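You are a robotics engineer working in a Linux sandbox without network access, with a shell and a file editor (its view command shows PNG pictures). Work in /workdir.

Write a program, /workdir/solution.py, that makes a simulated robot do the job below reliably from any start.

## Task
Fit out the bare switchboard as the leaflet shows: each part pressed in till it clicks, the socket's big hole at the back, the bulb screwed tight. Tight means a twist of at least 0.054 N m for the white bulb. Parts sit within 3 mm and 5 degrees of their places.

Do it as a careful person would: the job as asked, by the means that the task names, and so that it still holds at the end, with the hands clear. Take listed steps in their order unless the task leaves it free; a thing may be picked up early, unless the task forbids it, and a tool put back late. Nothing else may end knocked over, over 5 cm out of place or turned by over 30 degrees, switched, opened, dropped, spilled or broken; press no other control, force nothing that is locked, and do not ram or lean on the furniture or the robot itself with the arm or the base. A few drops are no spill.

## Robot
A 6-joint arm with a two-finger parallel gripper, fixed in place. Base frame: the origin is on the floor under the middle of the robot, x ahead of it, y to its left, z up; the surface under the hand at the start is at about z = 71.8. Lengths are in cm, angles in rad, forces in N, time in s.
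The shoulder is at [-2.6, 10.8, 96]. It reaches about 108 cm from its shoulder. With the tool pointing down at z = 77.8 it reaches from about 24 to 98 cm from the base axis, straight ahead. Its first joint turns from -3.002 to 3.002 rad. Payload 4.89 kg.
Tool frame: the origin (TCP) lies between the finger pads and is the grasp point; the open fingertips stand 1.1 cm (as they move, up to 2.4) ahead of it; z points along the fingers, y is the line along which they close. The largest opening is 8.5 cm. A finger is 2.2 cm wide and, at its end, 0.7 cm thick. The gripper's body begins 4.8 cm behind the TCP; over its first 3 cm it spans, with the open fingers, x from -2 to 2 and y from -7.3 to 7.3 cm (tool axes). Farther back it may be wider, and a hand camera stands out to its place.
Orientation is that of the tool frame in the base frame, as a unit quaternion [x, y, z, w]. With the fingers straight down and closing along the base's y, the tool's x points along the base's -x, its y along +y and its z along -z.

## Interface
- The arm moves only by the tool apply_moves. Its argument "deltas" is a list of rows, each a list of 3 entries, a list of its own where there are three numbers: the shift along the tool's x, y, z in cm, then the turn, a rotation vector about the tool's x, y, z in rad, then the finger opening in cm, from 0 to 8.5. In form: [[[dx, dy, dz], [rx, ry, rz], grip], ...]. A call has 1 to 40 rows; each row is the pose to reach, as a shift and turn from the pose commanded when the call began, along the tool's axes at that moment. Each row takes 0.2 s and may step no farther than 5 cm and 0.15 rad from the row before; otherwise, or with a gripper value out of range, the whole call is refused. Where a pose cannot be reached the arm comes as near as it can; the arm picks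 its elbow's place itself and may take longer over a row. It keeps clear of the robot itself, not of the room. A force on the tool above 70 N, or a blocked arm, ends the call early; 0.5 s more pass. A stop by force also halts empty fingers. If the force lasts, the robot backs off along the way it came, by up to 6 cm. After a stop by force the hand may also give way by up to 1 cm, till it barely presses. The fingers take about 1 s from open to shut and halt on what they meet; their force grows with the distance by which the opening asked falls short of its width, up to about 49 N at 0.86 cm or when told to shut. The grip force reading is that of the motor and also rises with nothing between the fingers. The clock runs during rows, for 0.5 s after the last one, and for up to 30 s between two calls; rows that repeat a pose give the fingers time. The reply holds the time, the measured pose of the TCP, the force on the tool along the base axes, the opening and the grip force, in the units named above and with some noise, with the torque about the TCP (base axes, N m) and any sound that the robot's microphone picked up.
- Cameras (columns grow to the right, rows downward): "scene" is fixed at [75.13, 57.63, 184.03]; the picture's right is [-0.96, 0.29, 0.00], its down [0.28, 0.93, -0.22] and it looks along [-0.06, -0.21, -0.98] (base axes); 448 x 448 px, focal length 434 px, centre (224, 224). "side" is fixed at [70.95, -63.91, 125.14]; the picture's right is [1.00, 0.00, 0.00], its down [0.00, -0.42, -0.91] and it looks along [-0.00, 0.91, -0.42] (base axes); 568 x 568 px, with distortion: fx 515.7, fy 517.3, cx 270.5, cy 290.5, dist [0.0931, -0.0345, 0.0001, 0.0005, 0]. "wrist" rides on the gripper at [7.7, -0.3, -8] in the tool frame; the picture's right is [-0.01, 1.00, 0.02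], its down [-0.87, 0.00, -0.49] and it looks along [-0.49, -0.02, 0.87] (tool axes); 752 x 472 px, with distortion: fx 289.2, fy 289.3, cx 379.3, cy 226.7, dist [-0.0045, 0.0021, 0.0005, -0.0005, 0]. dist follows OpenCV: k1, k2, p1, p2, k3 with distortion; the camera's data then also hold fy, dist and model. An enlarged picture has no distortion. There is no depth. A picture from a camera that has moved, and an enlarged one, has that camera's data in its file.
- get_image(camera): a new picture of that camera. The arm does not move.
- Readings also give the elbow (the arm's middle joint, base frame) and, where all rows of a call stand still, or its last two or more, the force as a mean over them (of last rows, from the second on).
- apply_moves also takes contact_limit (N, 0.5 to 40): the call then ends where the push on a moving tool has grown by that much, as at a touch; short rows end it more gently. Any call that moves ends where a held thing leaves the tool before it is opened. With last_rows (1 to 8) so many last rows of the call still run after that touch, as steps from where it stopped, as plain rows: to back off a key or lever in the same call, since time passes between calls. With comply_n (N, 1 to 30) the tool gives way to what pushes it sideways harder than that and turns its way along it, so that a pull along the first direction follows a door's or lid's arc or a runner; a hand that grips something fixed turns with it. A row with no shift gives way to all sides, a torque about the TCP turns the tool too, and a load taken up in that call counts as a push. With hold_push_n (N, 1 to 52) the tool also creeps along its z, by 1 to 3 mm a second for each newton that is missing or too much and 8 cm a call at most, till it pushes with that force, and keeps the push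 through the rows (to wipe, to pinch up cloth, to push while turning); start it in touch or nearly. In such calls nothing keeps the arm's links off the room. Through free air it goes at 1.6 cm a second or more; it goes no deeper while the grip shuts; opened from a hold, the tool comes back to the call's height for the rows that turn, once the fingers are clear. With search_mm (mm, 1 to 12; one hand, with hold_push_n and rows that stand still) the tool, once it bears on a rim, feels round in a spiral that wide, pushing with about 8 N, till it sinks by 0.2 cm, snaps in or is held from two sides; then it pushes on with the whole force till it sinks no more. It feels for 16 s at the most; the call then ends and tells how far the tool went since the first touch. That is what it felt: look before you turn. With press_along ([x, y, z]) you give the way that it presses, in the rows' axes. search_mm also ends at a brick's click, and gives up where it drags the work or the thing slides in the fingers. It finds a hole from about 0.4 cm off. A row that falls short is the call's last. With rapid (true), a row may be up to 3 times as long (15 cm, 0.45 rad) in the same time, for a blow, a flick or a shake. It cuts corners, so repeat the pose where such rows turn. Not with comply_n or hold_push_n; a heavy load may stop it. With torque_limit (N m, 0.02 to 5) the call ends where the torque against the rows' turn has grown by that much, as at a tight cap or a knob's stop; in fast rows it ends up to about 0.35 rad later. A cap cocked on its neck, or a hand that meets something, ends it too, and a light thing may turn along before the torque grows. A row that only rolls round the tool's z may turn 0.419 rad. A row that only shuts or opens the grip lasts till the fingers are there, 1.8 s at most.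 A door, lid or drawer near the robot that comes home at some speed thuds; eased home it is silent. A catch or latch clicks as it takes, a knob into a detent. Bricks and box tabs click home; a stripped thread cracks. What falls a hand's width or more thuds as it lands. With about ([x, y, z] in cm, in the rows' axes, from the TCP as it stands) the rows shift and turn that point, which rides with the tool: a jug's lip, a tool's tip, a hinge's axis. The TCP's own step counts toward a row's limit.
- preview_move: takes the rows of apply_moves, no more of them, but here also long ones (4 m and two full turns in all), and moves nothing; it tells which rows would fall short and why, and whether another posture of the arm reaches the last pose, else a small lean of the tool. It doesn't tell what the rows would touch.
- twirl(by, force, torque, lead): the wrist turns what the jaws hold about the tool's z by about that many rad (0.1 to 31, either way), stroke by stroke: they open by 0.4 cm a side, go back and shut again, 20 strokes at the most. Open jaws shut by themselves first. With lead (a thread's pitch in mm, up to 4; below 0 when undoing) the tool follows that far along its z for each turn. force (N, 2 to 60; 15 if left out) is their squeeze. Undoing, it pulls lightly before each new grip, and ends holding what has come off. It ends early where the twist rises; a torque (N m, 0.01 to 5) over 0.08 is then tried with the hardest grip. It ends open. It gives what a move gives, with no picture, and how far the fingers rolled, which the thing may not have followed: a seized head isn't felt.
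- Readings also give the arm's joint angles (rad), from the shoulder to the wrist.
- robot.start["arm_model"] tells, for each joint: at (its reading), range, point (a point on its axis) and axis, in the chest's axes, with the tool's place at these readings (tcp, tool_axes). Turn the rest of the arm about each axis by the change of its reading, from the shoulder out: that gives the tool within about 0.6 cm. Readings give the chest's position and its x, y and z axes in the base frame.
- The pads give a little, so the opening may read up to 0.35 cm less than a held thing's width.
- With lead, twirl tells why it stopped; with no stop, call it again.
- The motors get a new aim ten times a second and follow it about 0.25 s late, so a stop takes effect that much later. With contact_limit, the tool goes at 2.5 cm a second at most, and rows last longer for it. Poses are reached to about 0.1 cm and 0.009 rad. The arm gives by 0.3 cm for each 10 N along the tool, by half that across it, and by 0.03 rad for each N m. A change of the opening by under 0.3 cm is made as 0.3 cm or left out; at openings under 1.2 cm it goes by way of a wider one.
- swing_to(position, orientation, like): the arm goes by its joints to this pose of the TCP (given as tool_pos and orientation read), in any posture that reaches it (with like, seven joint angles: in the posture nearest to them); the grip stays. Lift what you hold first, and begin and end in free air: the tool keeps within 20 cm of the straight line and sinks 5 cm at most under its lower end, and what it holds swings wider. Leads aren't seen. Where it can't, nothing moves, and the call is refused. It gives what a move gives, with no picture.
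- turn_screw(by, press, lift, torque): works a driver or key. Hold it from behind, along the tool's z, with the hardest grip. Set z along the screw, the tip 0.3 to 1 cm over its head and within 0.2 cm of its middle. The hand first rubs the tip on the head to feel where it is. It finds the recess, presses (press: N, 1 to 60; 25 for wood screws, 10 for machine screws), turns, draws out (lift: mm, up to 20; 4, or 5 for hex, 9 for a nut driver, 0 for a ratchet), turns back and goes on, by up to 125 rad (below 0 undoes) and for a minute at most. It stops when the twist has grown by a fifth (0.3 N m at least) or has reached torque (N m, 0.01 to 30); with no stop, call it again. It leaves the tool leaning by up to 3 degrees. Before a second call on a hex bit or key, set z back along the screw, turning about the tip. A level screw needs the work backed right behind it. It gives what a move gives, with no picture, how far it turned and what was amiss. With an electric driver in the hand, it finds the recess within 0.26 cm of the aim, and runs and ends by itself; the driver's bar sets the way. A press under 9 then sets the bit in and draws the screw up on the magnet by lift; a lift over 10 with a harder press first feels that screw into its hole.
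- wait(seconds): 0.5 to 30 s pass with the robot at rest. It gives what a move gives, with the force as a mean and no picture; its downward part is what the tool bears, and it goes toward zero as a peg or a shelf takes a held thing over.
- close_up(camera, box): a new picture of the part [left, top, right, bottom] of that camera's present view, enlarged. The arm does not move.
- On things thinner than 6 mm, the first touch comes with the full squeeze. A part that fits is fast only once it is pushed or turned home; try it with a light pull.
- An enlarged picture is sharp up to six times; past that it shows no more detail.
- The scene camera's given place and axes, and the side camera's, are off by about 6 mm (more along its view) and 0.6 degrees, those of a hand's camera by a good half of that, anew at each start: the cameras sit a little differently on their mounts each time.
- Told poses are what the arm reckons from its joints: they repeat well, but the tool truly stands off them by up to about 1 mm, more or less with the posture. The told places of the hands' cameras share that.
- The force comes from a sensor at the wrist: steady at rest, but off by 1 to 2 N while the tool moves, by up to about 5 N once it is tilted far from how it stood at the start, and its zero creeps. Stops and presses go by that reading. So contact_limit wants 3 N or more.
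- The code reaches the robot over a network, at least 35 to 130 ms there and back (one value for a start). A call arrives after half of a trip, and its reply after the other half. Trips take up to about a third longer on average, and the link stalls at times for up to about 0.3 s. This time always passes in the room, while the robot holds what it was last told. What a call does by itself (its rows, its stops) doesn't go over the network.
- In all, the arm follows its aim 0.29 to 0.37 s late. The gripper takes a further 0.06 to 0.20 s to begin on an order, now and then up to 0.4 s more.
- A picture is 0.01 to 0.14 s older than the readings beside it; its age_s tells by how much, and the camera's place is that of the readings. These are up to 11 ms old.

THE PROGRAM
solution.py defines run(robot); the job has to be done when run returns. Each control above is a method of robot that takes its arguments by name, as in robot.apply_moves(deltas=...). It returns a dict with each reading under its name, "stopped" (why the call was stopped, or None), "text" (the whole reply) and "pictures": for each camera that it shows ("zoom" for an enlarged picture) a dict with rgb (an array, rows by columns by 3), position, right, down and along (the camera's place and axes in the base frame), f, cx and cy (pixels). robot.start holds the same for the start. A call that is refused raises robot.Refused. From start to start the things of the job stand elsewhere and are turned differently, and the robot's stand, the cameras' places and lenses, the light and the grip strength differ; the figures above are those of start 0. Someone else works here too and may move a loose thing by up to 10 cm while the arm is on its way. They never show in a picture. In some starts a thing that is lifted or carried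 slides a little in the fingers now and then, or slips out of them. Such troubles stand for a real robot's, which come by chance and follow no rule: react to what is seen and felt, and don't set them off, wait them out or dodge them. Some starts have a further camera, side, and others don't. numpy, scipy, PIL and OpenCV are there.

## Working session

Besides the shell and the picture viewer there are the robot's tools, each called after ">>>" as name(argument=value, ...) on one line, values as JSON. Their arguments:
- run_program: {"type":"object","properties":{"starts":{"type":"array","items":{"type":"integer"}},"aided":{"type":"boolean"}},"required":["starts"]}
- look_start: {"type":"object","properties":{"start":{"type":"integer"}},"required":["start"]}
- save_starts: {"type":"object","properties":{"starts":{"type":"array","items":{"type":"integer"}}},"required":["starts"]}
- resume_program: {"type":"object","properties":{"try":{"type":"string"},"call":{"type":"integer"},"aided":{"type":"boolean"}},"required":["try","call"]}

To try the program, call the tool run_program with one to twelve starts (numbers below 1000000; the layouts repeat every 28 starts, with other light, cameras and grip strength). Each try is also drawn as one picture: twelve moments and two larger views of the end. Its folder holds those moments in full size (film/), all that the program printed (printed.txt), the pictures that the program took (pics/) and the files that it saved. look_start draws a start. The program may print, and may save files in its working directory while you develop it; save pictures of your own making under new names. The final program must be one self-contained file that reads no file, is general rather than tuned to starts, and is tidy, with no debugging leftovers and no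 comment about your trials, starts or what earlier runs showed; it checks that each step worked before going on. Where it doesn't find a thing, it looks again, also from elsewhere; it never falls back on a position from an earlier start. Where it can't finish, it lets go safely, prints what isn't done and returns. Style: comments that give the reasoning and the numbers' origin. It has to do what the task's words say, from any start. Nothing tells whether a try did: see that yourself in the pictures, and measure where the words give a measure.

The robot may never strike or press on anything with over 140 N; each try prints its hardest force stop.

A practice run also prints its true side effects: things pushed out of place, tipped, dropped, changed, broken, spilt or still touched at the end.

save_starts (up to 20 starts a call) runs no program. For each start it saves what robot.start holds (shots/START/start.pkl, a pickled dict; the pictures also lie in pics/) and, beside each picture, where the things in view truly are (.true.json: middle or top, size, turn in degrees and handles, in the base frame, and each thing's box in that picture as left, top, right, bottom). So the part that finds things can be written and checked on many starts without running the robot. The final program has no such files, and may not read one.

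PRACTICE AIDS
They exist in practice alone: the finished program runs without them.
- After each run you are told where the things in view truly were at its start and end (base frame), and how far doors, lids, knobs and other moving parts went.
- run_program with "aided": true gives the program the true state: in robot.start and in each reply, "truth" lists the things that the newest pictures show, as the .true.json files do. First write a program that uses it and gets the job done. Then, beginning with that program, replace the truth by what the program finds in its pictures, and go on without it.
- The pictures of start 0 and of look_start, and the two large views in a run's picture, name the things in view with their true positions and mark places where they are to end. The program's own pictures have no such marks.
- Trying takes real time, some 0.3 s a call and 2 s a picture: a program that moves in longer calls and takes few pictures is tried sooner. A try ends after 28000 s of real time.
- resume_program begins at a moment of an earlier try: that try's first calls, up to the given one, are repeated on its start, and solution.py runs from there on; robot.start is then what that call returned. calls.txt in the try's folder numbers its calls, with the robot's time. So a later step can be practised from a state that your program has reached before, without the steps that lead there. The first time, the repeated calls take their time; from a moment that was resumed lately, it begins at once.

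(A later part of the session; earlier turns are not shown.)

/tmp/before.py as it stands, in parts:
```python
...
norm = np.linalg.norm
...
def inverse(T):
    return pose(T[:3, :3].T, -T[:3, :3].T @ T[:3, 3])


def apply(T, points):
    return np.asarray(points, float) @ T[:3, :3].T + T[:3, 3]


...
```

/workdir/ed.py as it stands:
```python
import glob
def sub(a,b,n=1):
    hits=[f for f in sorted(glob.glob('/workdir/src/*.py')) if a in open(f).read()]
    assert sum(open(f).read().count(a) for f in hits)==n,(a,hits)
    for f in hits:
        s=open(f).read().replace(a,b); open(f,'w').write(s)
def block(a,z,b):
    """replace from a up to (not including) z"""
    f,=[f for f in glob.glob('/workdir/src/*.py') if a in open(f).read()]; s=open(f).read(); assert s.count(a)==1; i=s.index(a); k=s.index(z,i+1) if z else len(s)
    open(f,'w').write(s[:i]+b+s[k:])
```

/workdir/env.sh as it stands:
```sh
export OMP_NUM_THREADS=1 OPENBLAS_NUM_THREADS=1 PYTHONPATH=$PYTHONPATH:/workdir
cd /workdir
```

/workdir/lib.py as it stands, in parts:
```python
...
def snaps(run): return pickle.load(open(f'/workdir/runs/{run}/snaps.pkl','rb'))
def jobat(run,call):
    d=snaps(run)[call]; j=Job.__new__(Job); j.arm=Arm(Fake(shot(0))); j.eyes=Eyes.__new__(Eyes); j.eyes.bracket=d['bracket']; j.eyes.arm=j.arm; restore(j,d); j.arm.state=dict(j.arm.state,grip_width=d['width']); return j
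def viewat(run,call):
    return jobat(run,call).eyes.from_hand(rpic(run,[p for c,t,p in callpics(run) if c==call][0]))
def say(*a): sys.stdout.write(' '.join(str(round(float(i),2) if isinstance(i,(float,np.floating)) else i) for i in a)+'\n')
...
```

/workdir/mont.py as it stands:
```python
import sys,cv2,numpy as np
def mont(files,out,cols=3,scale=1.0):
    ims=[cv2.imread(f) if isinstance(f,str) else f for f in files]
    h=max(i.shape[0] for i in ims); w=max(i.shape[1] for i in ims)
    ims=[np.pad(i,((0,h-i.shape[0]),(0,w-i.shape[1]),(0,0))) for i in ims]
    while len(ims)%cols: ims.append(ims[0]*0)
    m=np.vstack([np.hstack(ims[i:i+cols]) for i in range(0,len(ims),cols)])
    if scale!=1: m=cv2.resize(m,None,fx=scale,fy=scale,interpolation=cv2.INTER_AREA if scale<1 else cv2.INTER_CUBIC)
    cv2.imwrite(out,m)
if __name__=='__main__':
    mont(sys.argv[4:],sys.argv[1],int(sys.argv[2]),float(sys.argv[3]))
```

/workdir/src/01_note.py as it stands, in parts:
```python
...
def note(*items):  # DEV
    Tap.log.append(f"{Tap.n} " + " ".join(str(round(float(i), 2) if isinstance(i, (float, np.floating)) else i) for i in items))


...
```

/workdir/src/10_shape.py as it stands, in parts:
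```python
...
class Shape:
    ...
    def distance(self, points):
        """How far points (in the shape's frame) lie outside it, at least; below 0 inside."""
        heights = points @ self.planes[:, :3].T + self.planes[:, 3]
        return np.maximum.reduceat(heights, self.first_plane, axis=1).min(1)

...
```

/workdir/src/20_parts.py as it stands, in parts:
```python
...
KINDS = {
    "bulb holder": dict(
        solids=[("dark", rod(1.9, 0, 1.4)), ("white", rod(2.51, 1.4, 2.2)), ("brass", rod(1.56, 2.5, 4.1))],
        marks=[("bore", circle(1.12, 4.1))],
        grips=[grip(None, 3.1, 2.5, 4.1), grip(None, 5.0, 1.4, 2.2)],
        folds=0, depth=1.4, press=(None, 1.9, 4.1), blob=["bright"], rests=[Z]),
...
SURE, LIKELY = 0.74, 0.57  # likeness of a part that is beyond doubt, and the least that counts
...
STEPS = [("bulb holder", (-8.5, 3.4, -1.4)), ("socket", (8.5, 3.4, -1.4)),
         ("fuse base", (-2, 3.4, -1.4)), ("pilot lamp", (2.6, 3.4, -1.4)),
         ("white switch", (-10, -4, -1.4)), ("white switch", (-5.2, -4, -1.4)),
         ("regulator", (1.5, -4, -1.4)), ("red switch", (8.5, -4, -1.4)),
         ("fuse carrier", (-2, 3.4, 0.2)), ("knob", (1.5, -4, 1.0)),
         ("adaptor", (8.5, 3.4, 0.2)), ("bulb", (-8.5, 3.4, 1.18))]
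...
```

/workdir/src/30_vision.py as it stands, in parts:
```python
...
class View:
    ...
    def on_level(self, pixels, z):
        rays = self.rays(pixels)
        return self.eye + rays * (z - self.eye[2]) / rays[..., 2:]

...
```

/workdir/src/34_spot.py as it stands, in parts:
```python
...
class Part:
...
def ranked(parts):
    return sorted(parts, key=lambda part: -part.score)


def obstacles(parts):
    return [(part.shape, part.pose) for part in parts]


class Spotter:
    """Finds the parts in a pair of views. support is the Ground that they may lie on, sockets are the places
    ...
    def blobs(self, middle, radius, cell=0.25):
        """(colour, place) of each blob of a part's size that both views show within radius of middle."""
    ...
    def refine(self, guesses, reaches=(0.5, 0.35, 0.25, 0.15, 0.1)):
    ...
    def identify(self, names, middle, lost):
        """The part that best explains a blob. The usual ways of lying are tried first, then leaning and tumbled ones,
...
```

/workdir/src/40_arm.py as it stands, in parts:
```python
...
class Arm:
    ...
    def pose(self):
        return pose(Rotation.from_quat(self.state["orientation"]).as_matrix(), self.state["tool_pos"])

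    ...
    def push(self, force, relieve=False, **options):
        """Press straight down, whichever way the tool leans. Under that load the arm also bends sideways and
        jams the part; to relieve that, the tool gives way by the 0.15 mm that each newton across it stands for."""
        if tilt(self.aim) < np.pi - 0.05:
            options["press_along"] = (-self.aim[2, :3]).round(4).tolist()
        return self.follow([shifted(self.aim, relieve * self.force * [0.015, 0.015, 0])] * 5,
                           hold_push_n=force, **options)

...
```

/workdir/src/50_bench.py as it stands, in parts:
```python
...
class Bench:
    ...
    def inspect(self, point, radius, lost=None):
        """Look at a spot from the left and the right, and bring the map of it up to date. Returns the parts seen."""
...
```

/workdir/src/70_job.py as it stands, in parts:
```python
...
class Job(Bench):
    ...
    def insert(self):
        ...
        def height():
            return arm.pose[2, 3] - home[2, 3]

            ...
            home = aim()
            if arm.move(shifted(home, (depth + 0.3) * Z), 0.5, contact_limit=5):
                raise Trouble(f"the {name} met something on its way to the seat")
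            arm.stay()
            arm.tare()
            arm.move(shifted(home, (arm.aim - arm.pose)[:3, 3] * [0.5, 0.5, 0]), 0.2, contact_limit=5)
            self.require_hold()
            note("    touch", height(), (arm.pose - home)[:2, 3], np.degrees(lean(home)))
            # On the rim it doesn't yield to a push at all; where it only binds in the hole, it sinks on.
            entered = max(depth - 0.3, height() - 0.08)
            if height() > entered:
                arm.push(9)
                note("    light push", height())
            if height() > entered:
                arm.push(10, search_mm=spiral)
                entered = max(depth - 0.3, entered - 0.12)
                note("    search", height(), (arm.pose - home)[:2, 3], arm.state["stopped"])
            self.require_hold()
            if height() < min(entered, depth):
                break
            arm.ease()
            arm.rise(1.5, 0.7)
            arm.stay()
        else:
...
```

View /workdir/v/a.png

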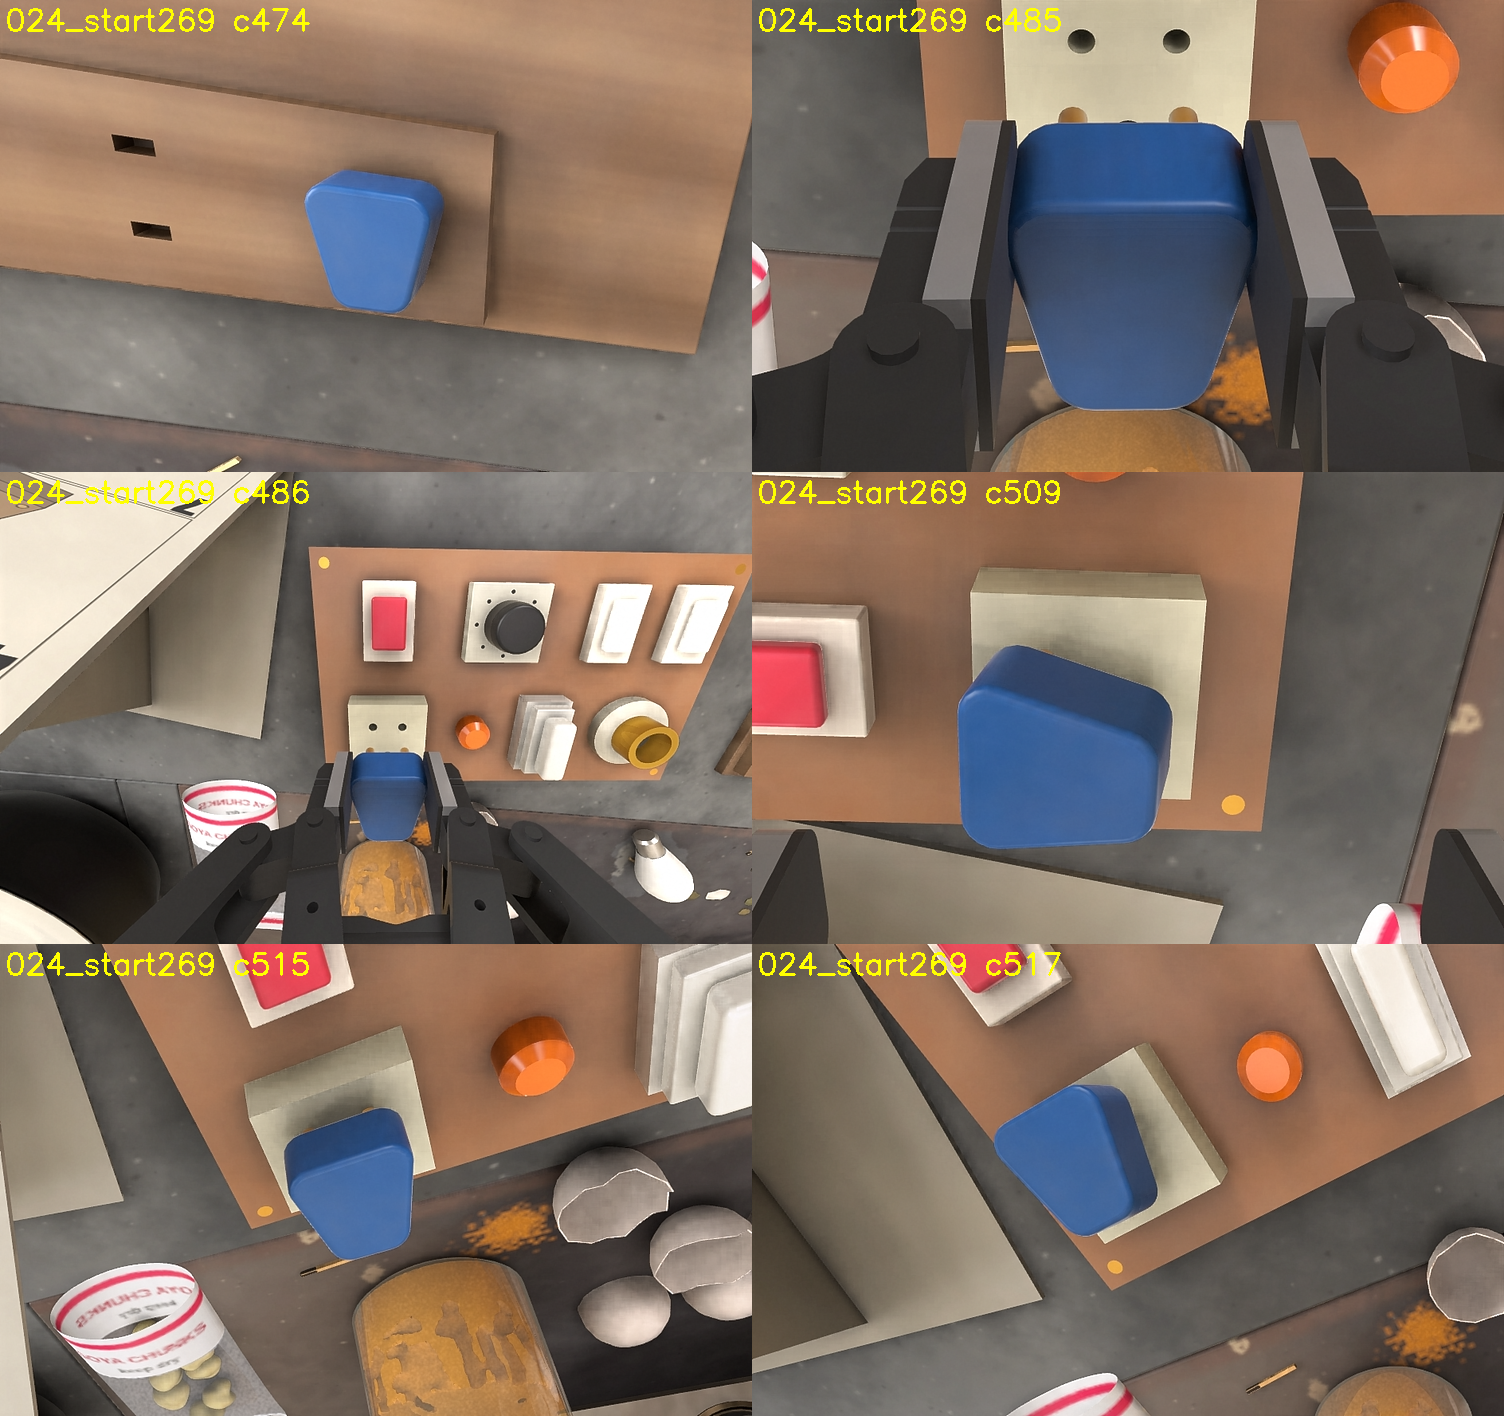

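```bash
cd /workdir; . ./env.sh; cat src/34_spot.py; cat > exp/u4.py <<'E'
from lib import *
import collections
T=collections.defaultdict(list)
for d in sorted(glob.glob('runs/02[234]_start*')+glob.glob('runs/01[457]_start*')):
    run=d[5:]; name=None
    try: S=snaps(run)
    except: continue
    sc=S[max(S)]['scale']
    L=[l.split() for l in open(d+'/log.txt')]
    for i,l in enumerate(L):
        if len(l)<2: continue
        if l[1]=='==': name=' '.join(l[2:-2])
        if l[1]=='touch' and name:
            dep=KINDS[name]['depth']*sc; T[name].append(dep-float(l[2]))
            if L[i+1][1]=='light':
                nxt=[f"{m[1]}{m[2] if m[1]=='push' else ''}:{dep-float(m[3] if m[1] in('push','light') else m[2]):.2f}" for m in L[i+1:i+5] if m[1] in('light','search','push')]
                say(run,name,round(dep-float(l[2]),2),*nxt)
for n,v in T.items(): say(n,np.percentile(v,[0,5,25,50,75,100]))
E
python3 exp/u4.py
```

```text
# ------------------------------------------------------------------ telling the parts


@functools.lru_cache(None)
def part_shape(name, scale, spacing=0.3):
    return Shape(KINDS[name]["solids"], KINDS[name]["marks"], scale, spacing)


class Part:
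    def __init__(self, name, scale, T, score=0.0):
        self.name, self.scale, self.pose, self.score = name, scale, T, score
        self.kind, self.shape = KINDS[name], part_shape(name, scale)

    @property
    def middle(self):
        return apply(self.pose, self.shape.middle)

    def at(self, T):
        return Part(self.name, self.scale, T, self.score)

    def distance(self, points):
        return self.shape.distance(apply(inverse(self.pose), np.atleast_2d(points)))

    def likeness(self, views, others=()):
        """From 0 to 1, how well the views show the part just so, by its outlines and by its colours."""
        shape, edges, colours = self.shape, np.zeros(2), np.zeros(2)
        for view in views:
            tolerance = max(0.07, 1.4 / view.density(self.middle))
            seen = Edges(shape, self.pose, view, 2.5 * tolerance, others)
            # Edges within one colour, and those of dark plastic in its own shadow, often don't show.
            weight = seen.length * np.where(seen.bounds, 1, 0.2) * np.where(seen.colour == "dark", 0.4, 1)
            edges += seen.support(tolerance) @ weight, weight.sum()
            index = shape.patches_seen(apply(inverse(self.pose), view.eye))
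            points = apply(self.pose, shape.patch[index])
            pixels = view.project(points)
            shown = view.shows(pixels) & ~hidden(points, view.eye, others)
            near = pixels[:, None] + circle(2, 0, n=4)[:, :2]  # colours mix at borders
            right = view.at(view.colours, near).any(1)[np.arange(len(index)), shape.patch_hue[index]]
            colours += (right & shown).sum(), shown.sum()
        self.dev = (edges[0] / max(edges[1], 1e-6), colours[0] / max(colours[1], 1))  # DEV
        return (edges[0] / max(edges[1], 1.2 * shape.radius * len(views))
                * min(1, 1.04 * colours[0] / max(colours[1], 1)) ** 1.5)

    def refit(self, views, reaches, others=(), **options):
        part = self.at(fit_pose(self.shape, self.pose, views, reaches, others, **options))
        part.score = part.likeness(views, others)
        return part


def ranked(parts):
    return sorted(parts, key=lambda part: -part.score)


def obstacles(parts):
    return [(part.shape, part.pose) for part in parts]


class Spotter:
    """Finds the parts in a pair of views. support is the Ground that they may lie on, sockets are the places
    where they may stand sunk into it, and others are the (shape, pose) of what may hide them."""

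    # Colour, size in cm and least strength of the blobs; a red switch is to be told before its white rim.
    BLOBS = (("red", 0.8, 0.2), ("orange", 0.7, 0.15), ("blue", 1, 0.3), ("bright", 1.1, 0.22), ("dark", 0.9, 0.14))

    def __init__(self, views, support, sockets, others, scale):
        self.views, self.support, self.sockets, self.others, self.scale = views, support, sockets, others, scale

    def shows(self, point, margin):
        return all(view.shows(view.project(point + circle(margin, 0, n=8))).all() for view in self.views)

    def blobs(self, middle, radius, cell=0.25):
        """(colour, place) of each blob of a part's size that both views show within radius of middle."""
        steps = np.arange(-radius - 3, radius + 3, cell)
        places = np.dstack([*np.meshgrid(steps, steps), np.zeros((len(steps),) * 2)]) + middle
        places[..., 2] = self.support.level(places) + 1.8

        def smooth(layers, spread):
            return cv2.GaussianBlur(np.mean(layers, 0, dtype=np.float32), (0, 0), spread / cell)

        hues = np.array([view.at(view.colours, view.project(places)) for view in self.views])
        shade = [-2 * np.log(view.at(view.tone(), view.project(places)).max(2)) for view in self.views]
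        shade = np.maximum(shade, min(np.percentile(shade, 25), -np.log(90)))  # white counts as no brighter than wood
        for colour, spread, least in self.BLOBS:
            if colour == "dark":  # the knob is only a little darker than the counter round it
                strength = smooth(shade, spread) - smooth(shade, 2.5)
            else:
                strength = smooth(hues[..., HUES.index(colour)], spread)
            peaks = (strength == cv2.dilate(strength, np.ones((11, 11)))) & (strength > least)
            for place in places[peaks][np.argsort(-strength[peaks])]:
                if norm((place - middle)[:2]) < radius and self.shows(place, 1.8):
                    yield colour, place

    def possible(self, part):
        """1 for a part that rests on its support; less if it floats or is sunk into it."""
        corners = apply(part.pose, part.shape.corners)
        levels = self.support.level(corners[:, None] + circle(0.35, 0, n=4))
        sunk, floating = (levels.min(1) - corners[:, 2]).max(), (corners[:, 2] - levels.max(1)).min()
        foot = part.kind["depth"] * self.scale * (tilt(part.pose) < 0.7)  # it may be in a hole, or hang over an edge
        plugged = foot and norm((self.sockets - part.pose[:3, 3])[:, :2], axis=1).min() < 0.8 + 4 * tilt(part.pose)
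        return (np.interp(sunk, (0.3, 0.7), (1, 1 if plugged else 0.85)) * np.interp(sunk - foot, (0.3, 0.7), (1, 0.7))
                * np.interp(floating, (0.3, 0.8), (1, 0.85)))

    def refine(self, guesses, reaches=(0.5, 0.35, 0.25, 0.15, 0.1)):
        parts = [guess.refit(self.views, reaches, self.others) for guess in ranked(guesses)[:8]]
        for part in parts[:]:
            if 0.005 < tilt(part.pose) < 0.3 and part.score > 0.45:  # most parts stand quite straight
                straight = turned(part.pose, turn_vector(turn_onto(part.pose[:3, 2], Z)), part.middle)
                parts.append(part.at(straight).refit(self.views, (0.25, 0.15, 0.1), self.others, slack=UPRIGHT))
        for part in parts:
            part.score *= self.possible(part) * (1 if tilt(part.pose) < 0.005 else 0.95)
        return parts

    def place(self, name, turns, middle, reach=1.8):
        """The two likeliest of these orientations, each at its best place near middle and on any level there."""
        shape = part_shape(name, self.scale, 0.55)
        levels = list(np.unique(self.support.level(middle + grid((-2, 0, 2), (-2, 0, 2), [0])).round(1)))[:4]
        if norm((self.sockets - middle)[:, :2], axis=1).min() < 3:
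            levels.append(levels[-1] - KINDS[name]["depth"] * self.scale)
        shifts = grid(*[np.arange(-reach, reach + 0.01, 0.3)] * 2, np.subtract(levels, levels[0]))
        found = []
        for R in turns:
            T = pose(R, np.r_[(middle - R @ shape.middle)[:2], levels[0] - (shape.corners @ R[2]).min()])
            score = np.mean([self.rough_likeness(shape, T, shifts, view) for view in self.views], 0)
            found.append(Part(name, self.scale, shifted(T, shifts[score.argmax()]), score.max()))
        return ranked(found)[:2]

    @staticmethod
    def rough_likeness(shape, T, shifts, view):
        eye, centre = apply(inverse(T), view.eye), apply(T, shape.middle)
        moved = (view.project(centre + shifts) - view.project(centre))[:, None]
        index, bounds = shape.edges_seen(eye)
        index = index[bounds]
        pixels = view.project(apply(T, shape.point[index]))
        ways = view.project(apply(T, shape.point[index] + shape.tangent[index] * shape.length[index, None])) - pixels
        weight = norm(ways, axis=1) / max(1, norm(ways, axis=1).sum())
        lines = view.at(view.lines(0.17 * view.density(centre)), pixels + moved)
        index = shape.patches_seen(eye)
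        hues = view.at(view.colours, view.project(apply(T, shape.patch[index])) + moved)
        return (lines.reshape(len(shifts), -1) @ (doubled(ways) * weight[:, None]).ravel()
                + 0.7 * hues[:, np.arange(len(index)), shape.patch_hue[index]].sum(1) / max(1, len(index)))

    def lying(self, name, up, middle):
        folds = KINDS[name]["folds"] if abs(up[2]) == 1 else 1
        yaws = np.arange(0, 2 * np.pi / folds - 0.01, np.radians(12)) if folds else [0]
        return self.place(name, [turn(Z * yaw) @ turn_onto(unit(up), Z) for yaw in yaws], middle)

    def identify(self, names, middle, lost):
        """The part that best explains a blob. The usual ways of lying are tried first, then leaning and tumbled ones,
        and for a lost part every way."""
        fits = ranked(self.refine([guess for name in names for up in KINDS[name]["rests"]
                                   for guess in self.lying(name, up, middle)]))
        if fits[0].score < SURE:
            leans = [turn(lean * way) for lean in (0.25, 0.5) for way in circle(1, 0, n=8)]
            fits = ranked(fits + self.refine([guess for fit in fits[:4] for guess in self.place(
                fit.name, [R @ fit.pose[:3, :3] for R in leans], fit.middle, 0.9)]))
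        if fits[0].score < SURE:
            fits = ranked(fits + self.refine([guess for name in names for up in TUMBLED[KINDS[name]["folds"]]
                                              for guess in self.lying(name, up, middle)]))
        if fits[0].score < SURE and lost in names:
            ups = ([np.sin(a) * X + np.cos(a) * Z for a in np.radians(range(15, 180, 15))] if KINDS[lost]["folds"] == 0
                   else rounded(np.zeros((1, 3)), 1))
            fits = ranked(fits + self.refine([guess for up in ups for guess in self.lying(lost, up, middle)]))
        best = fits[0]
        twins = [best.at(best.pose @ pose(turn(Z * angle))) for angle in np.radians(best.kind.get("twins", ()))]
        return ranked([best] + self.refine(twins))[0]

    def parts(self, names, middle, radius, expected, known=(), lost=None):
        """The parts of these names within radius of middle, and the places of bright things that are none.
        Expected parts are only checked, known ones left alone.
        A lost part may show any of its sides, so it is sought in blobs of all colours."""
        found = [part for guess in expected for part in ranked(self.refine([guess], (0.3, 0.15, 0.1)))[:1]
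                 if part.score > SURE]
        self.others, strange = self.others + obstacles(found), []
        for colour, place in self.blobs(middle, radius):
            likely = [name for name in names if colour in KINDS[name]["blob"] or name == lost]
            if any(part.distance(place + np.outer((-2.2, -1, 0, 1, 3), Z)).min() < 0.3 for part in [*found, *known]):
                continue
            part = self.identify(likely, place, lost) if likely else None
            if part and part.score > LIKELY and not any(other.distance(part.middle) < 0 for other in found):
                found.append(part)
                self.others += obstacles([part])
            elif colour != "dark":
                strange.append(place)
        return found, [place for place in strange if all(part.distance(place) > 1 for part in [*found, *known])]


014_start0 bulb holder 0.13 light:0.41 push20:0.83 push30:1.31
014_start0 socket 0.13 light:0.34 push20:0.80 push30:1.29
014_start0 fuse base 0.01 light:0.02 search:0.59
014_start0 pilot lamp -0.16 light:0.45
014_start0 white switch -0.08 light:0.90
014_start0 white switch 0.05 light:0.05 search:0.92
014_start0 regulator 0.26 light:0.34
014_start0 adaptor 0.19 light:0.47 push20:0.91 push30:1.02
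014_start10 socket 0.08 light:0.44 push20:0.92 push30:1.39
014_start10 fuse base 0.08 light:0.57 push20:1.32
014_start10 pilot lamp 0.08 light:0.09 search:0.94
014_start10 fuse carrier 0.23 light:0.27 search:0.49
014_start10 knob 0.23 light:0.79 push20:0.81 push30:0.84
014_start10 adaptor 0.28 light:0.39 push20:0.81 push30:0.92
014_start11 fuse base 0.16 light:0.64 push20:1.33
014_start11 fuse carrier 0.22 light:0.28 search:0.49
014_start12 bulb holder 0.27 light:0.41 push20:0.84 push30:1.34
014_start12 pilot lamp -0.01 light:0.02 search:0.81
014_start12 white switch 0.02 light:0.67
014_start12 white switch -0.03 light:0.46
014_start12 regulator 0.09 light:0.43
014_start12 fuse carrier 0.28 light:0.45 push20:0.96
014_start12 adaptor -0.01 light:0.00 search:0.49 push20:0.92
014_start2 socket 0.05 light:0.40 push20:0.89 push30:1.31
014_start2 white switch 0.03 light:0.04 search:0.93
014_start2 regulator 0.13 light:0.40
014_start2 fuse carrier 0.21 light:0.26 search:0.49 push20:0.86
014_start23 bulb holder 0.28 light:0.37 push20:0.90 push30:1.46
014_start23 socket 0.12 light:0.40 push20:0.96 push30:1.46
014_start23 white switch -0.06 light:1.04
014_start23 regulator 0.29 light:0.39
014_start26 bulb holder 0.26 light:0.42 push20:0.85 push30:1.28
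014_start26 socket 0.21 light:0.40
014_start26 pilot lamp 0.05 light:0.67
014_start26 white switch 0.02 light:0.88
014_start26 white switch 0.05 light:0.82
014_start26 regulator -0.01 light:-0.00 search:0.80 push20:0.94
014_start26 fuse carrier 0.24 light:0.39 push20:0.93
014_start26 adaptor 0.09 light:0.38 push20:0.83 push30:1.33
014_start5 white switch 0.11 light:1.02
014_start5 regulator 0.12 light:0.42
014_start6 fuse base 0.06 light:0.08 search:0.70
014_start6 pilot lamp 0.01 light:0.01 search:0.91
014_start6 red switch -0.21 light:-0.21 search:1.08
014_start7 socket 0.17 light:0.48 push20:1.00 push30:1.49
014_start7 fuse base 0.14 light:0.63 push20:1.43
014_start7 white switch 0.11 light:1.01
014_start8 bulb holder 0.14 light:0.44 push20:0.86 push30:1.32
014_start8 socket 0.07 light:0.37 push20:0.85 push30:1.34
014_start8 white switch 0.05 light:0.87
014_start8 fuse carrier 0.06 light:0.32 push20:0.92
014_start8 adaptor 0.04 light:0.05 search:0.75 push20:0.86
014_start9 fuse carrier 0.02 light:0.46 push20:1.02
015_start62 bulb holder 0.15 light:0.46 push20:1.02 push30:1.54
015_start62 socket 0.13 light:0.49 push20:1.05 push30:1.52
015_start62 fuse base 0.1 light:0.58 push20:1.48
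015_start62 pilot lamp 0.11 light:0.11 search:0.98 push20:1.11
015_start62 red switch 0.01 light:0.04 search:1.14
015_start62 fuse carrier -0.23 light:-0.21 search:0.33 push20:0.40
015_start63 white switch 0.06 light:1.12 push20:1.25
015_start63 red switch 0.06 light:1.03 push20:1.23
015_start63 knob 0.25 light:0.88 push20:0.90 push30:0.92
015_start70 fuse base 0.09 light:0.11 search:0.67
015_start70 pilot lamp 0.06 light:0.61
015_start70 fuse carrier 0.3 light:0.34 push20:0.97
015_start71 bulb holder 0.28 light:0.40 push20:0.89 push30:1.29
015_start71 socket 0.21 light:0.34 push20:0.75 push30:0.88
015_start71 fuse base -0.14 light:-0.12 search:0.44
015_start71 pilot lamp 0.25 light:0.41 push20:0.88
015_start71 white switch 0.11 light:0.90 push20:1.12
015_start71 white switch -0.0 light:0.01 search:0.84
015_start71 fuse carrier 0.21 light:0.35 push20:0.92
015_start71 adaptor 0.2 light:0.32 push20:0.76 push30:0.91 push40:0.98
015_start72 socket 0.12 light:0.37 push20:0.77 push30:1.29
015_start72 fuse base -0.0 light:-0.00 search:0.62
015_start72 pilot lamp 0.3 light:0.40 push20:0.88
< truncated lines 263-270 >
...t 0.03 light:0.05 search:0.72 push20:0.85
015_start73 pilot lamp 0.04 light:0.05 search:0.75
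015_start73 white switch 0.2 light:0.87 push20:1.04
015_start73 red switch 0.07 light:0.92 push20:1.07
015_start73 fuse carrier 0.27 light:0.39 push20:0.92
015_start73 adaptor 0.18 light:0.29 push20:0.81 push30:0.89 push40:0.94
015_start74 bulb holder 0.28 light:0.71 push20:0.97 push30:1.35
015_start74 socket 0.27 light:0.70 push20:0.96 push30:1.39
015_start74 fuse base 0.04 light:0.06 search:0.65
015_start74 white switch 0.03 light:0.98
015_start74 regulator 0.15 light:0.36 push20:0.89
015_start74 fuse carrier -0.15 light:0.03 push20:0.84
015_start74 adaptor 0.27 light:0.38 push20:0.93 push30:1.02
015_start76 fuse base 0.11 light:0.60 push20:1.31
015_start76 pilot lamp 0.13 light:0.71 push20:0.95
015_start76 regulator 0.04 light:0.36 push20:0.84
015_start76 fuse carrier 0.17 light:0.25 search:0.44
015_start76 adaptor 0.28 light:0.43 push20:0.87 push30:1.35
015_start78 pilot lamp 0.1 light:0.49 push20:0.97
015_start81 bulb holder 0.26 light:0.36 push20:0.90 push30:1.40
015_start81 socket -0.16 light:0.55 push20:1.20
015_start81 fuse base 0.1 light:0.57 push20:1.37
015_start81 pilot lamp 0.04 light:0.04 search:0.85
015_start81 regulator 0.3 light:0.42 push20:0.89
015_start81 red switch 0.03 light:1.03 push20:1.22
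015_start81 fuse carrier 0.3 light:0.45 push20:0.97
015_start81 adaptor 0.23 light:0.36 push20:0.92 push30:1.02
015_start83 socket 0.11 light:0.11 search:0.92
015_start83 fuse carrier 0.06 light:0.43 push20:0.94
015_start83 adaptor 0.15 light:0.47 push20:0.90 push30:1.03 push40:1.13
017_start103 bulb holder 0.28 light:0.38 push20:0.94 push30:1.44
017_start103 regulator 0.3 light:0.41 push20:0.89
017_start103 red switch 0.16 light:1.08 push20:1.19
017_start103 adaptor 0.08 light:0.08 search:0.33 push20:0.93
017_start105 socket 0.11 light:0.45 push20:1.04 push30:1.51
017_start105 fuse base 0.13 light:0.65 push20:1.44
017_start105 white switch 0.05 light:1.03 push20:1.27
017_start105 fuse carrier 0.14 light:0.48 push20:1.06
017_start108 bulb holder 0.19 light:0.51 push20:0.93 push30:1.43
017_start108 socket 0.16 light:0.79 push20:1.37
017_start108 white switch 0.06 light:1.01
017_start108 regulator 0.11 light:0.45 push20:0.81
017_start108 red switch 0.08 light:1.17 push20:1.21
017_start108 fuse carrier 0.28 light:0.42 push20:0.97
017_start118 socket 0.21 light:0.57 push20:1.16 push30:1.63
017_start118 fuse carrier -0.07 light:0.36 push20:0.90
017_start133 fuse base 0.05 light:0.06 search:0.80
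017_start133 white switch 0.02 light:0.05 search:1.10
017_start85 socket 0.27 light:0.40 push20:0.84 push30:1.36
017_start85 regulator 0.19 light:0.52 push20:0.85
017_start85 fuse carrier 0.23 light:0.42 push20:0.95
017_start85 adaptor 0.27 light:0.45 push20:0.87 push30:1.36
017_start87 fuse base 0.07 light:0.08 search:0.63
017_start87 pilot lamp 0.12 light:0.12 search:0.90
017_start87 white switch -0.13 light:0.97
017_start87 regulator 0.12 light:0.44 push20:0.88
017_start87 adaptor 0.14 light:0.42 push20:0.89 push30:0.99
017_start88 bulb holder 0.05 light:0.05 search:0.73 push20:0.85
017_start88 fuse base 0.08 light:0.09 search:1.03
017_start88 pilot lamp 0.09 light:0.34 push20:0.91
017_start88 white switch 0.01 light:0.01 search:0.91
017_start88 white switch -0.06 light:-0.05 search:0.96
017_start88 regulator 0.14 light:0.41 push20:0.86
017_start88 fuse carrier 0.17 light:0.26 push20:0.86
017_start88 adaptor 0.07 light:0.32 push20:0.78 push30:0.93
017_start90 fuse base 0.12 light:0.13 search:0.83
017_start90 white switch 0.08 light:0.86
017_start90 regulator 0.21 light:0.46 push20:0.96
017_start90 fuse carrier 0.0 light:0.21 push20:1.03
017_start97 socket 0.12 light:0.87 push20:1.08 push30:1.53
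017_start97 fuse carrier 0.18 light:0.44 push20:0.98
022_start140 bulb holder 0.06 light:0.42 push20:0.90
022_start140 fuse base 0.02 light:0.04 search:0.63
022_start140 white switch 0.03 light:0.87 push20:1.11
022_start140 fuse carrier 0.24 light:0.37 push20:0.89
022_start140 knob 0.18 light:0.78 push20:0.80 push30:0.81
022_start140 adaptor -0.13 light:-0.11 search:0.75 push20:0.88
022_start142 socket 0.04 light:0.11 search:0.81 push20:0.96
022_start142 fuse carrier 0.12 light:0.38 push20:1.01
022_start142 adaptor 0.21 light:0.43 push20:0.76
022_start145 bulb holder 0.05 light:0.08 search:0.91 push20:0.99
022_start145 socket 0.29 light:0.40 push20:0.96 push30:1.07
022_start145 pilot lamp 0.11 light:0.42 push20:0.97 push30:1.47
022_start146 fuse base -0.08 light:-0.08 search:0.56
022_start146 pilot lamp -0.18 light:0.60 push20:1.14
022_start146 white switch 0.02 light:1.13 push20:1.29
022_start146 regulator 0.17 light:0.46 push20:1.08 push30:1.53
022_start146 red switch -0.04 light:0.77 push20:1.29
022_start146 fuse carrier -0.31 light:-0.31 search:0.32
022_start146 adaptor 0.17 light:0.49 push20:1.04 push30:1.18
022_start146 bulb 0.0 light:0.01 search:0.12
022_start146 bulb 0.06 light:0.06 search:0.12
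022_start146 bulb 0.07 light:0.08 search:0.17
022_start146 bulb 0.12 light:0.14 search:0.10
022_start146 bulb 0.14 light:0.15 search:0.23
022_start146 bulb 0.07 light:0.07 search:1.19
022_start147 bulb holder 0.11 light:0.12 search:0.39 push20:0.93
022_start147 socket 0.05 light:0.07 search:0.90 push20:1.03
022_start147 white switch 0.01 light:0.54 push20:1.25
022_start147 red switch 0.02 light:0.05 search:1.07
022_start147 adaptor 0.3 light:0.38 push20:0.93 push30:1.06
022_start148 bulb holder 0.06 light:0.34 push20:0.80 push30:1.27
022_start148 socket 0.02 light:0.03 search:0.81
022_start148 white switch 0.07 light:0.08 search:0.82
022_start148 white switch 0.07 light:0.90
022_start148 fuse carrier 0.19 light:0.35 push20:0.89
022_start148 adaptor 0.05 light:0.34 push20:0.78 push30:0.86 push40:1.03
022_start149 socket 0.02 light:0.36 push20:0.97 push30:1.43
022_start149 fuse base 0.08 light:0.09 search:0.93
022_start149 red switch 0.11 light:1.08 push20:1.25
022_start149 fuse carrier 0.03 light:0.42 push20:1.01
022_start150 socket 0.29 light:0.37 push20:0.82 push30:0.92
022_start150 fuse base 0.08 light:0.09 search:0.65
022_start150 regulator 0.13 light:0.43 push20:0.89
022_start150 fuse carrier 0.24 light:0.39 push20:0.94
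022_start151 socket 0.12 light:0.49 push20:0.95 push30:1.37
022_start151 pilot lamp 0.08 light:0.76
022_start151 regulator 0.13 light:0.43 push20:0.82
022_start151 fuse carrier 0.25 light:0.42 push20:0.95
022_start151 adaptor 0.28 light:0.39 push20:0.83 push30:0.92 push40:1.07
022_start152 socket 0.27 light:0.35 push20:0.79 push30:0.90
022_start152 red switch 0.1 light:0.94 push20:1.15
022_start152 fuse carrier 0.26 light:0.29 search:0.51
022_start152 adaptor 0.2 light:0.28 search:0.30 push20:0.81
022_start174 white switch -0.01 light:1.16 push20:1.29
022_start174 regulator 0.1 light:0.75 push20:1.06
022_start174 red switch 0.07 light:1.14 push20:1.30
022_start174 knob 0.25 light:0.86 push20:0.88 push30:1.01
022_start174 adaptor 0.26 light:0.51 push20:1.07 push30:1.22 push40:1.38
022_start202 socket 0.09 light:0.45 push20:1.00 push30:1.54
022_start202 fuse base 0.02 light:0.04 search:0.67
022_start202 pilot lamp -0.02 light:-0.02 search:0.97
022_start202 white switch 0.07 light:1.10 push20:1.24
022_start202 white switch -0.0 light:1.08
022_start202 regulator 0.03 light:0.04 search:0.91
022_start202 fuse carrier -0.22 light:-0.22 search:0.39
023_start146 fuse base 0.11 light:0.68 push20:1.50
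023_start146 pilot lamp 0.1 light:0.10 search:1.01
023_start146 white switch -0.09 light:1.13 push20:1.27
023_start146 regulator 0.08 light:0.51 push20:1.00
023_start146 fuse carrier 0.26 light:0.40 push20:0.89
023_start238 adaptor 0.01 light:0.33 push20:0.79 push30:0.88
023_start239 bulb holder 0.27 light:0.34 push20:0.77 push30:1.27
023_start239 socket 0.26 light:0.39 push20:0.79 push30:1.31
023_start239 fuse base 0.14 light:0.54 push20:1.26
023_start239 pilot lamp 0.03 light:0.03 search:0.78
023_start239 white switch 0.01 light:0.87 push20:1.12
023_start239 white switch 0.03 light:0.91
023_start239 regulator 0.05 light:0.07 search:0.40
023_start239 fuse carrier 0.23 light:0.28 search:0.47
023_start239 adaptor 0.13 light:0.39 push20:0.83 push30:1.32
023_start240 socket 0.13 light:0.31 push20:0.75 push30:0.88
023_start240 fuse base 0.16 light:0.50 push20:1.29
023_start240 pilot lamp 0.1 light:0.76
023_start240 white switch -0.07 light:-0.06 search:0.89
023_start240 regulator 0.14 light:0.34 push20:0.72
023_start240 red switch 0.03 light:0.90 push20:1.07
023_start240 fuse carrier 0.21 light:0.37 push20:0.90
023_start240 adaptor 0.22 light:0.32 push20:0.75 push30:0.86
023_start241 bulb holder 0.23 light:0.34 push20:0.79 push30:1.26
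023_start241 socket 0.09 light:0.33 push20:0.78 push30:0.87
023_start241 pilot lamp -0.08 light:0.22 push20:0.89
023_start241 regulator 0.21 light:0.29 search:0.26
023_start241 regulator 0.21 light:0.31 push20:0.72
023_start241 red switch 0.03 light:0.83 push20:1.08
023_start241 fuse carrier 0.01 light:0.24 push20:0.87
023_start241 bulb 0.11 light:0.17 search:1.10
023_start242 bulb holder 0.23 light:0.37 push20:0.88 push30:0.98
023_start242 socket 0.09 light:0.78 push20:1.42
023_start242 fuse base -0.05 light:0.50 push20:1.27
023_start242 white switch 0.01 light:1.01
023_start242 white switch 0.07 light:1.00
023_start242 regulator 0.15 light:0.83
023_start244 bulb holder 0.17 light:0.43 push20:0.91 push30:1.34
023_start244 socket 0.06 light:0.06 search:0.34 push20:0.78
023_start244 fuse base 0.02 light:0.03 search:0.62
023_start244 regulator 0.07 light:0.42 push20:0.87
023_start244 fuse carrier 0.25 light:0.30 push20:0.91
023_start244 adaptor 0.14 light:0.31 push20:0.83 push30:0.87
023_start246 bulb holder 0.09 light:0.53 push20:0.99 push30:1.36
023_start246 socket 0.19 light:0.81 push20:1.43
023_start246 fuse base 0.21 light:0.65 push20:1.41
023_start246 white switch 0.04 light:0.87
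023_start246 red switch 0.07 light:0.91 push20:1.17
023_start246 fuse carrier 0.05 light:0.32 push20:0.96
023_start247 socket 0.29 light:0.42 push20:0.93 push30:1.47
023_start247 fuse base 0.12 light:0.58 push20:1.41
023_start247 adaptor 0.28 light:0.34 push20:0.91 push30:1.01
023_start249 pilot lamp 0.11 light:0.11 search:1.01
023_start249 white switch 0.12 light:1.04
023_start249 fuse carrier 0.17 light:0.39 push20:0.96
023_start249 adaptor 0.08 light:0.36 push20:0.93 push30:1.09
023_start250 bulb holder 0.22 light:0.30 search:0.40 push20:0.77
023_start250 socket 0.26 light:0.32 push20:0.79 push30:1.28
023_start250 fuse base 0.08 light:0.47
023_start250 pilot lamp -0.09 light:-0.08 search:0.61
023_start250 regulator 0.01 light:0.37
023_start250 fuse carrier 0.2 light:0.37 push20:0.90
023_start250 knob 0.22 light:0.74 push20:0.76 push30:0.87
023_start250 adaptor 0.19 light:0.45 push20:0.88 push30:1.40
023_start251 fuse base 0.14 light:0.58 push20:1.35
023_start251 pilot lamp 0.15 light:0.49 push20:0.95
023_start251 fuse carrier 0.09 light:0.29 push20:0.98
023_start251 bulb 0.12 light:0.23
024_start240 socket 0.08 light:0.07 search:0.33 push20:0.78
024_start240 white switch 0.11 light:0.12 search:0.87
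024_start240 regulator 0.27 light:0.34 push20:1.00
024_start240 red switch -0.08 light:-0.06 search:0.88
024_start240 fuse carrier 0.2 light:0.26 search:0.41
024_start240 adaptor 0.02 light:0.37 push20:0.77 push28:0.92 push32:1.00
024_start240 bulb 0.29 light:1.09
024_start251 fuse base 0.16 light:0.60 push20:1.41
024_start251 fuse carrier 0.25 light:0.34 push20:0.97
024_start251 bulb 0.26 light:0.77
024_start253 bulb holder 0.25 light:0.34 push20:0.79 push28:0.92
024_start253 socket 0.26 light:0.36 push20:0.81 push28:1.32
024_start253 white switch -0.06 light:-0.06 search:0.92
024_start253 white switch -0.08 light:-0.08 search:0.90
024_start253 fuse carrier 0.2 light:0.25 search:0.50 push20:0.86
024_start253 knob 0.18 light:0.78 push20:0.80 push28:0.81 push32:0.82
024_start254 bulb holder 0.08 light:0.73 push20:1.27
024_start254 fuse base 0.11 light:0.62 push20:1.35
024_start254 pilot lamp 0.05 light:0.06 search:0.78
024_start254 white switch -0.08 light:-0.07 search:0.88
024_start254 white switch 0.06 light:0.92 push20:1.07
024_start254 red switch -0.11 light:0.85
024_start254 fuse carrier -0.01 light:0.39 push20:0.90
024_start254 adaptor 0.26 light:0.71 push20:0.92 push28:1.32
024_start254 bulb 0.24 light:1.18
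024_start255 pilot lamp 0.08 light:0.50
024_start255 regulator 0.05 light:0.48 push20:0.92
024_start255 red switch -0.11 light:-0.06 search:1.01
024_start255 fuse carrier 0.24 light:0.42 push20:0.94
024_start256 bulb holder 0.26 light:0.40 push20:0.83 push28:1.28
024_start256 socket 0.1 light:0.32 push20:0.79 push28:1.29
024_start256 white switch 0.06 light:0.92 push20:1.09
024_start256 fuse carrier 0.21 light:0.42 push20:0.95
024_start256 knob 0.12 light:0.72 push20:0.74 push28:0.85
024_start256 adaptor 0.16 light:0.76 push20:0.96 push28:1.37
024_start257 socket 0.14 light:0.37 push20:0.94 push28:1.03
024_start257 regulator 0.25 light:0.41 push20:0.95 push28:1.06
024_start257 red switch -0.06 light:1.04 push20:1.21
024_start257 adaptor 0.3 light:0.40 push20:0.97 push28:1.48
024_start257 bulb 0.26 light:0.60
024_start258 socket -0.02 light:-0.02 search:0.90
024_start258 fuse base 0.11 light:0.12 search:0.92
024_start258 white switch 0.02 light:0.05 search:1.11
024_start258 red switch -0.3 light:0.58
024_start258 fuse carrier 0.13 light:0.13 search:0.67 push20:0.78
024_start258 knob 0.2 light:0.91 push20:0.93 push28:0.94 push32:0.95
024_start258 adaptor -0.01 light:0.02 search:0.53 push20:1.08
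024_start260 socket 0.28 light:0.37 push20:0.79 push28:0.87 push32:0.92
024_start260 pilot lamp 0.08 light:0.08 search:0.96
024_start260 white switch 0.02 light:0.03 search:0.87
024_start260 regulator 0.06 light:0.08 search:0.75
024_start260 fuse carrier 0.2 light:0.25 search:0.42
024_start261 socket 0.14 light:0.49 push20:1.04 push28:1.49
024_start261 white switch -0.06 light:1.13 push20:1.24
024_start261 red switch -0.07 light:0.81 push20:1.26
024_start261 adaptor 0.25 light:0.38 push20:0.91 push28:1.01 push32:1.04
024_start269 socket 0.25 light:0.32 push20:0.79 push28:0.86
024_start269 fuse base 0.13 light:0.53
024_start269 white switch 0.11 light:0.83 push20:1.04
024_start269 regulator 0.22 light:0.29 search:0.27
024_start269 regulator 0.11 light:0.35 push20:0.96
024_start269 fuse carrier 0.17 light:0.21 search:0.41
024_start269 adaptor 0.22 light:0.30 search:0.30
024_start269 adaptor 0.24 light:0.29 search:0.43
bulb holder [0.05 0.07 0.26 0.33 0.37 0.69]
socket [-0.16  0.03  0.11  0.26  0.35  0.51]
fuse base [-0.14  0.    0.09  0.18  0.55  0.73]
pilot lamp [-0.18 -0.06  0.08  0.33  0.59  0.91]
white switch [-0.13 -0.06  0.05  0.89  1.02  1.35]
regulator [-0.01  0.04  0.13  0.3   0.35  0.73]
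red switch [-0.3  -0.1   0.08  0.87  1.02  1.3 ]
fuse carrier [-0.31 -0.13  0.15  0.23  0.3   0.65]
knob [0.12 0.21 0.75 0.81 0.85 0.95]
adaptor [-0.13  0.01  0.17  0.28  0.33  0.44]
bulb [0.   0.09 1.01 1.1  1.18 1.32]
```

```bash
cd /workdir; . ./env.sh; python3 - <<'E'
from ed import *
block("            # On the rim it doesn't yield to a push at all;","            if height() > entered:\n                arm.push(10, search",'''            # On the rim it hardly yields to a push; where it only binds in the hole, it sinks on with each newton.
            # The two must be told apart, since a search from within the hole drags the board along.
            touch = height()
            entered = max(depth - 0.3, touch - 0.12)
            if height() > entered:
                arm.push(9)
                note("    light push", height())
            if entered < height() < touch - 0.03:
                arm.push(15)
                note("    firmer push", height())
''')
sub("entered = max(depth - 0.3, entered - 0.12)","entered = max(depth - 0.3, touch - 0.2)")
block('''        Expected parts are only checked, known ones left alone.''',None,'''        Expected parts are only checked, known ones left alone.
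        A lost part may show any of its sides and may stand on a known one, so it is sought in all blobs."""
        found = [part for guess in expected for part in ranked(self.refine([guess], (0.3, 0.15, 0.1)))[:1]
                 if part.score > SURE]
        self.others, strange = self.others + obstacles(found), []

        def among(parts, place):
            return any(part.distance(place + np.outer((-2.2, -1, 0, 1, 3), Z)).min() < 0.3 for part in parts)

        for colour, place in self.blobs(middle, radius):
            if among(found, place):
                continue
            likely = [name for name in names
                      if name == lost or colour in KINDS[name]["blob"] and not among(known, place)]
            part = self.identify(likely, place, lost) if likely else None
            if part: self.dev = getattr(self, "dev", []) + [(colour, part, min([9] + [other.distance(part.middle)[0] for other in known]))]  # DEV
            if part and part.score > LIKELY and all(other.distance(part.middle) > 0 for other in [*found, *known]):
                found.append(part)
                self.others += obstacles([part])
            elif colour != "dark" and not among(known, place):
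                strange.append(place)
        return found, [place for place in strange if all(part.distance(place) > 1 for part in [*found, *known])]


''')
E
grep -n "def distance" -A6 src/10_shape.py
cat > exp/u5.py <<'E'
from lib import *
last={}
_p=Spotter.parts
def p(self,*a,**k):
    r=_p(self,*a,**k); last['s']=self; return r
Spotter.parts=p
def test(run,calls,name,nfit=None):
    j=jobat(run,calls[1]+1); vs=[viewat(run,c) for c in calls]; it=iter(vs); j.look=lambda *a,**k:next(it)
    j.loose=[q for q in j.loose if norm(q.middle-j.board[:3,3])>14]
    j.fitted=[Part(n,j.scale,pose(place=np.multiply(s,j.scale))) for n,s in STEPS[:nfit]]
    t=time.time(); f=j.inspect(vs[0].on_level(vs[0].size/2,j.table+5),8,name)
    dev=getattr(last['s'],'dev',[])
    return [(q.name,round(float(q.score),2),apply(inverse(j.board),q.pose[:3,3])/j.scale) for q in f], [(c[:2],round(float(q.score),2),round(float(d),1)) for c,q,d in dev if q.score>0.45 and q not in f], round(time.time()-t)
if sys.argv[1]=='0': say(test('024_start269',(521,523),'adaptor',10))
for run in sys.argv[2:]:
    cs=[int(l.split()[0]) for l in open(f'runs/{run}/log.txt') if ' seated ' in l]
    if len(cs)!=12: continue
    for i in (8,9,10,11): say(run,'present',STEPS[i][0],*test(run,(cs[i]-2,cs[i]),STEPS[i][0],i))
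    for i,name in ((2,'fuse carrier'),(6,'knob'),(0,'bulb'),(4,'white switch'),(5,'fuse carrier'),(1,'regulator')): say(run,'absent',name,*test(run,(cs[i]-2,cs[i]),name,i+1))
E
python3 exp/u5.py 0 024_start253 024_start256 > /tmp/a0 2>&1 & python3 exp/u5.py 1 024_start257 024_start258 > /tmp/a1 2>&1; wait; cat /tmp/a0 /tmp/a1 | sed 's/array//g; s/  */ /g'
```

```text
83:    def distance(self, points):
84-        """How far points (in the shape's frame) lie outside it, at least; below 0 inside."""
85-        heights = points @ self.planes[:, :3].T + self.planes[:, 3]
86-        return np.maximum.reduceat(heights, self.first_plane, axis=1).min(1)
87-
88-    def hides(self, points, eye, owner=None):
89-        """Whether a solid, other than a point's own, lies between that point and the eye."""
([('adaptor', 0.79, ([8.31, 3.51, 1.42]))], [], 25)
024_start253 present fuse carrier [('fuse carrier', 0.84, ([-2.01, 3.36, 0.31]))] [] 6
024_start253 present knob [('knob', 0.98, ([ 1.49, -4.01, 1.05]))] [] 5
024_start253 present adaptor [('adaptor', 0.97, ([8.5 , 3.39, 0.26]))] [] 13
024_start253 present bulb [('bulb', 0.94, ([-8.51, 3.37, 1.2 ]))] [] 4
024_start253 absent fuse carrier [] [('br', 0.51, 0.4)] 9
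024_start253 absent knob [] [] 4
024_start253 absent bulb [] [] 5
024_start253 absent white switch [] [] 10
024_start253 absent fuse carrier [] [] 12
024_start253 absent regulator [] [] 12
024_start256 present fuse carrier [('fuse carrier', 0.67, ([-1.99, 3.37, 0.33]))] [] 15
024_start256 present knob [] [('br', 0.79, -0.1), ('da', 0.78, -0.1)] 5
024_start256 present adaptor [('adaptor', 0.75, ([8.52, 3.66, 0.1 ]))] [] 20
024_start256 present bulb [('bulb', 0.77, ([-8.5 , 3.34, 1.14])), ('bulb', 0.61, ([-14.52, 15.77, 1.33]))] [] 8
024_start256 absent fuse carrier [] [('br', 0.52, 0.3)] 8
024_start256 absent knob [] [] 6
024_start256 absent bulb [] [] 6
024_start256 absent white switch [] [] 14
024_start256 absent fuse carrier [] [] 15
024_start256 absent regulator [] [] 17
024_start257 present fuse carrier [('fuse carrier', 0.72, ([-2.01, 3.4 , 0.27]))] [('or', 0.5, 0.6)] 12
024_start257 present knob [] [('br', 0.88, -0.0), ('da', 0.88, -0.0)] 7
024_start257 present adaptor [('adaptor', 0.94, ([8.5 , 3.42, 0.22]))] [('br', 0.95, 0.4)] 29
024_start257 present bulb [('bulb', 0.9, ([-8.54, 3.41, 1.15])), ('bulb', 0.6, ([-10.11, 19.24, -3.99]))] [] 8
024_start257 absent fuse carrier [] [('br', 0.49, 0.3), ('da', 0.5, 8.6)] 12
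024_start257 absent knob [] [] 4
024_start257 absent bulb [] [('da', 0.47, 9.0)] 5
024_start257 absent white switch [] [('br', 0.87, -0.1)] 9
024_start257 absent fuse carrier [] [] 12
024_start257 absent regulator [] [] 26
024_start258 present fuse carrier [('fuse carrier', 0.85, ([-1.97, 3.41, 0.37]))] [] 10
024_start258 present knob [('knob', 0.94, ([ 1.47, -4.01, 1.05]))] [] 6
024_start258 present adaptor [('adaptor', 0.95, ([8.5 , 3.4 , 0.23]))] [] 24
024_start258 present bulb [('bulb', 0.91, ([-8.53, 3.37, 1.17]))] [] 8
024_start258 absent fuse carrier [] [('br', 0.46, 0.3)] 8
024_start258 absent knob [] [] 2
024_start258 absent bulb [] [('da', 0.47, 9.0)] 8
024_start258 absent white switch [] [] 16
024_start258 absent fuse carrier [] [] 14
024_start258 absent regulator [] [] 24
```

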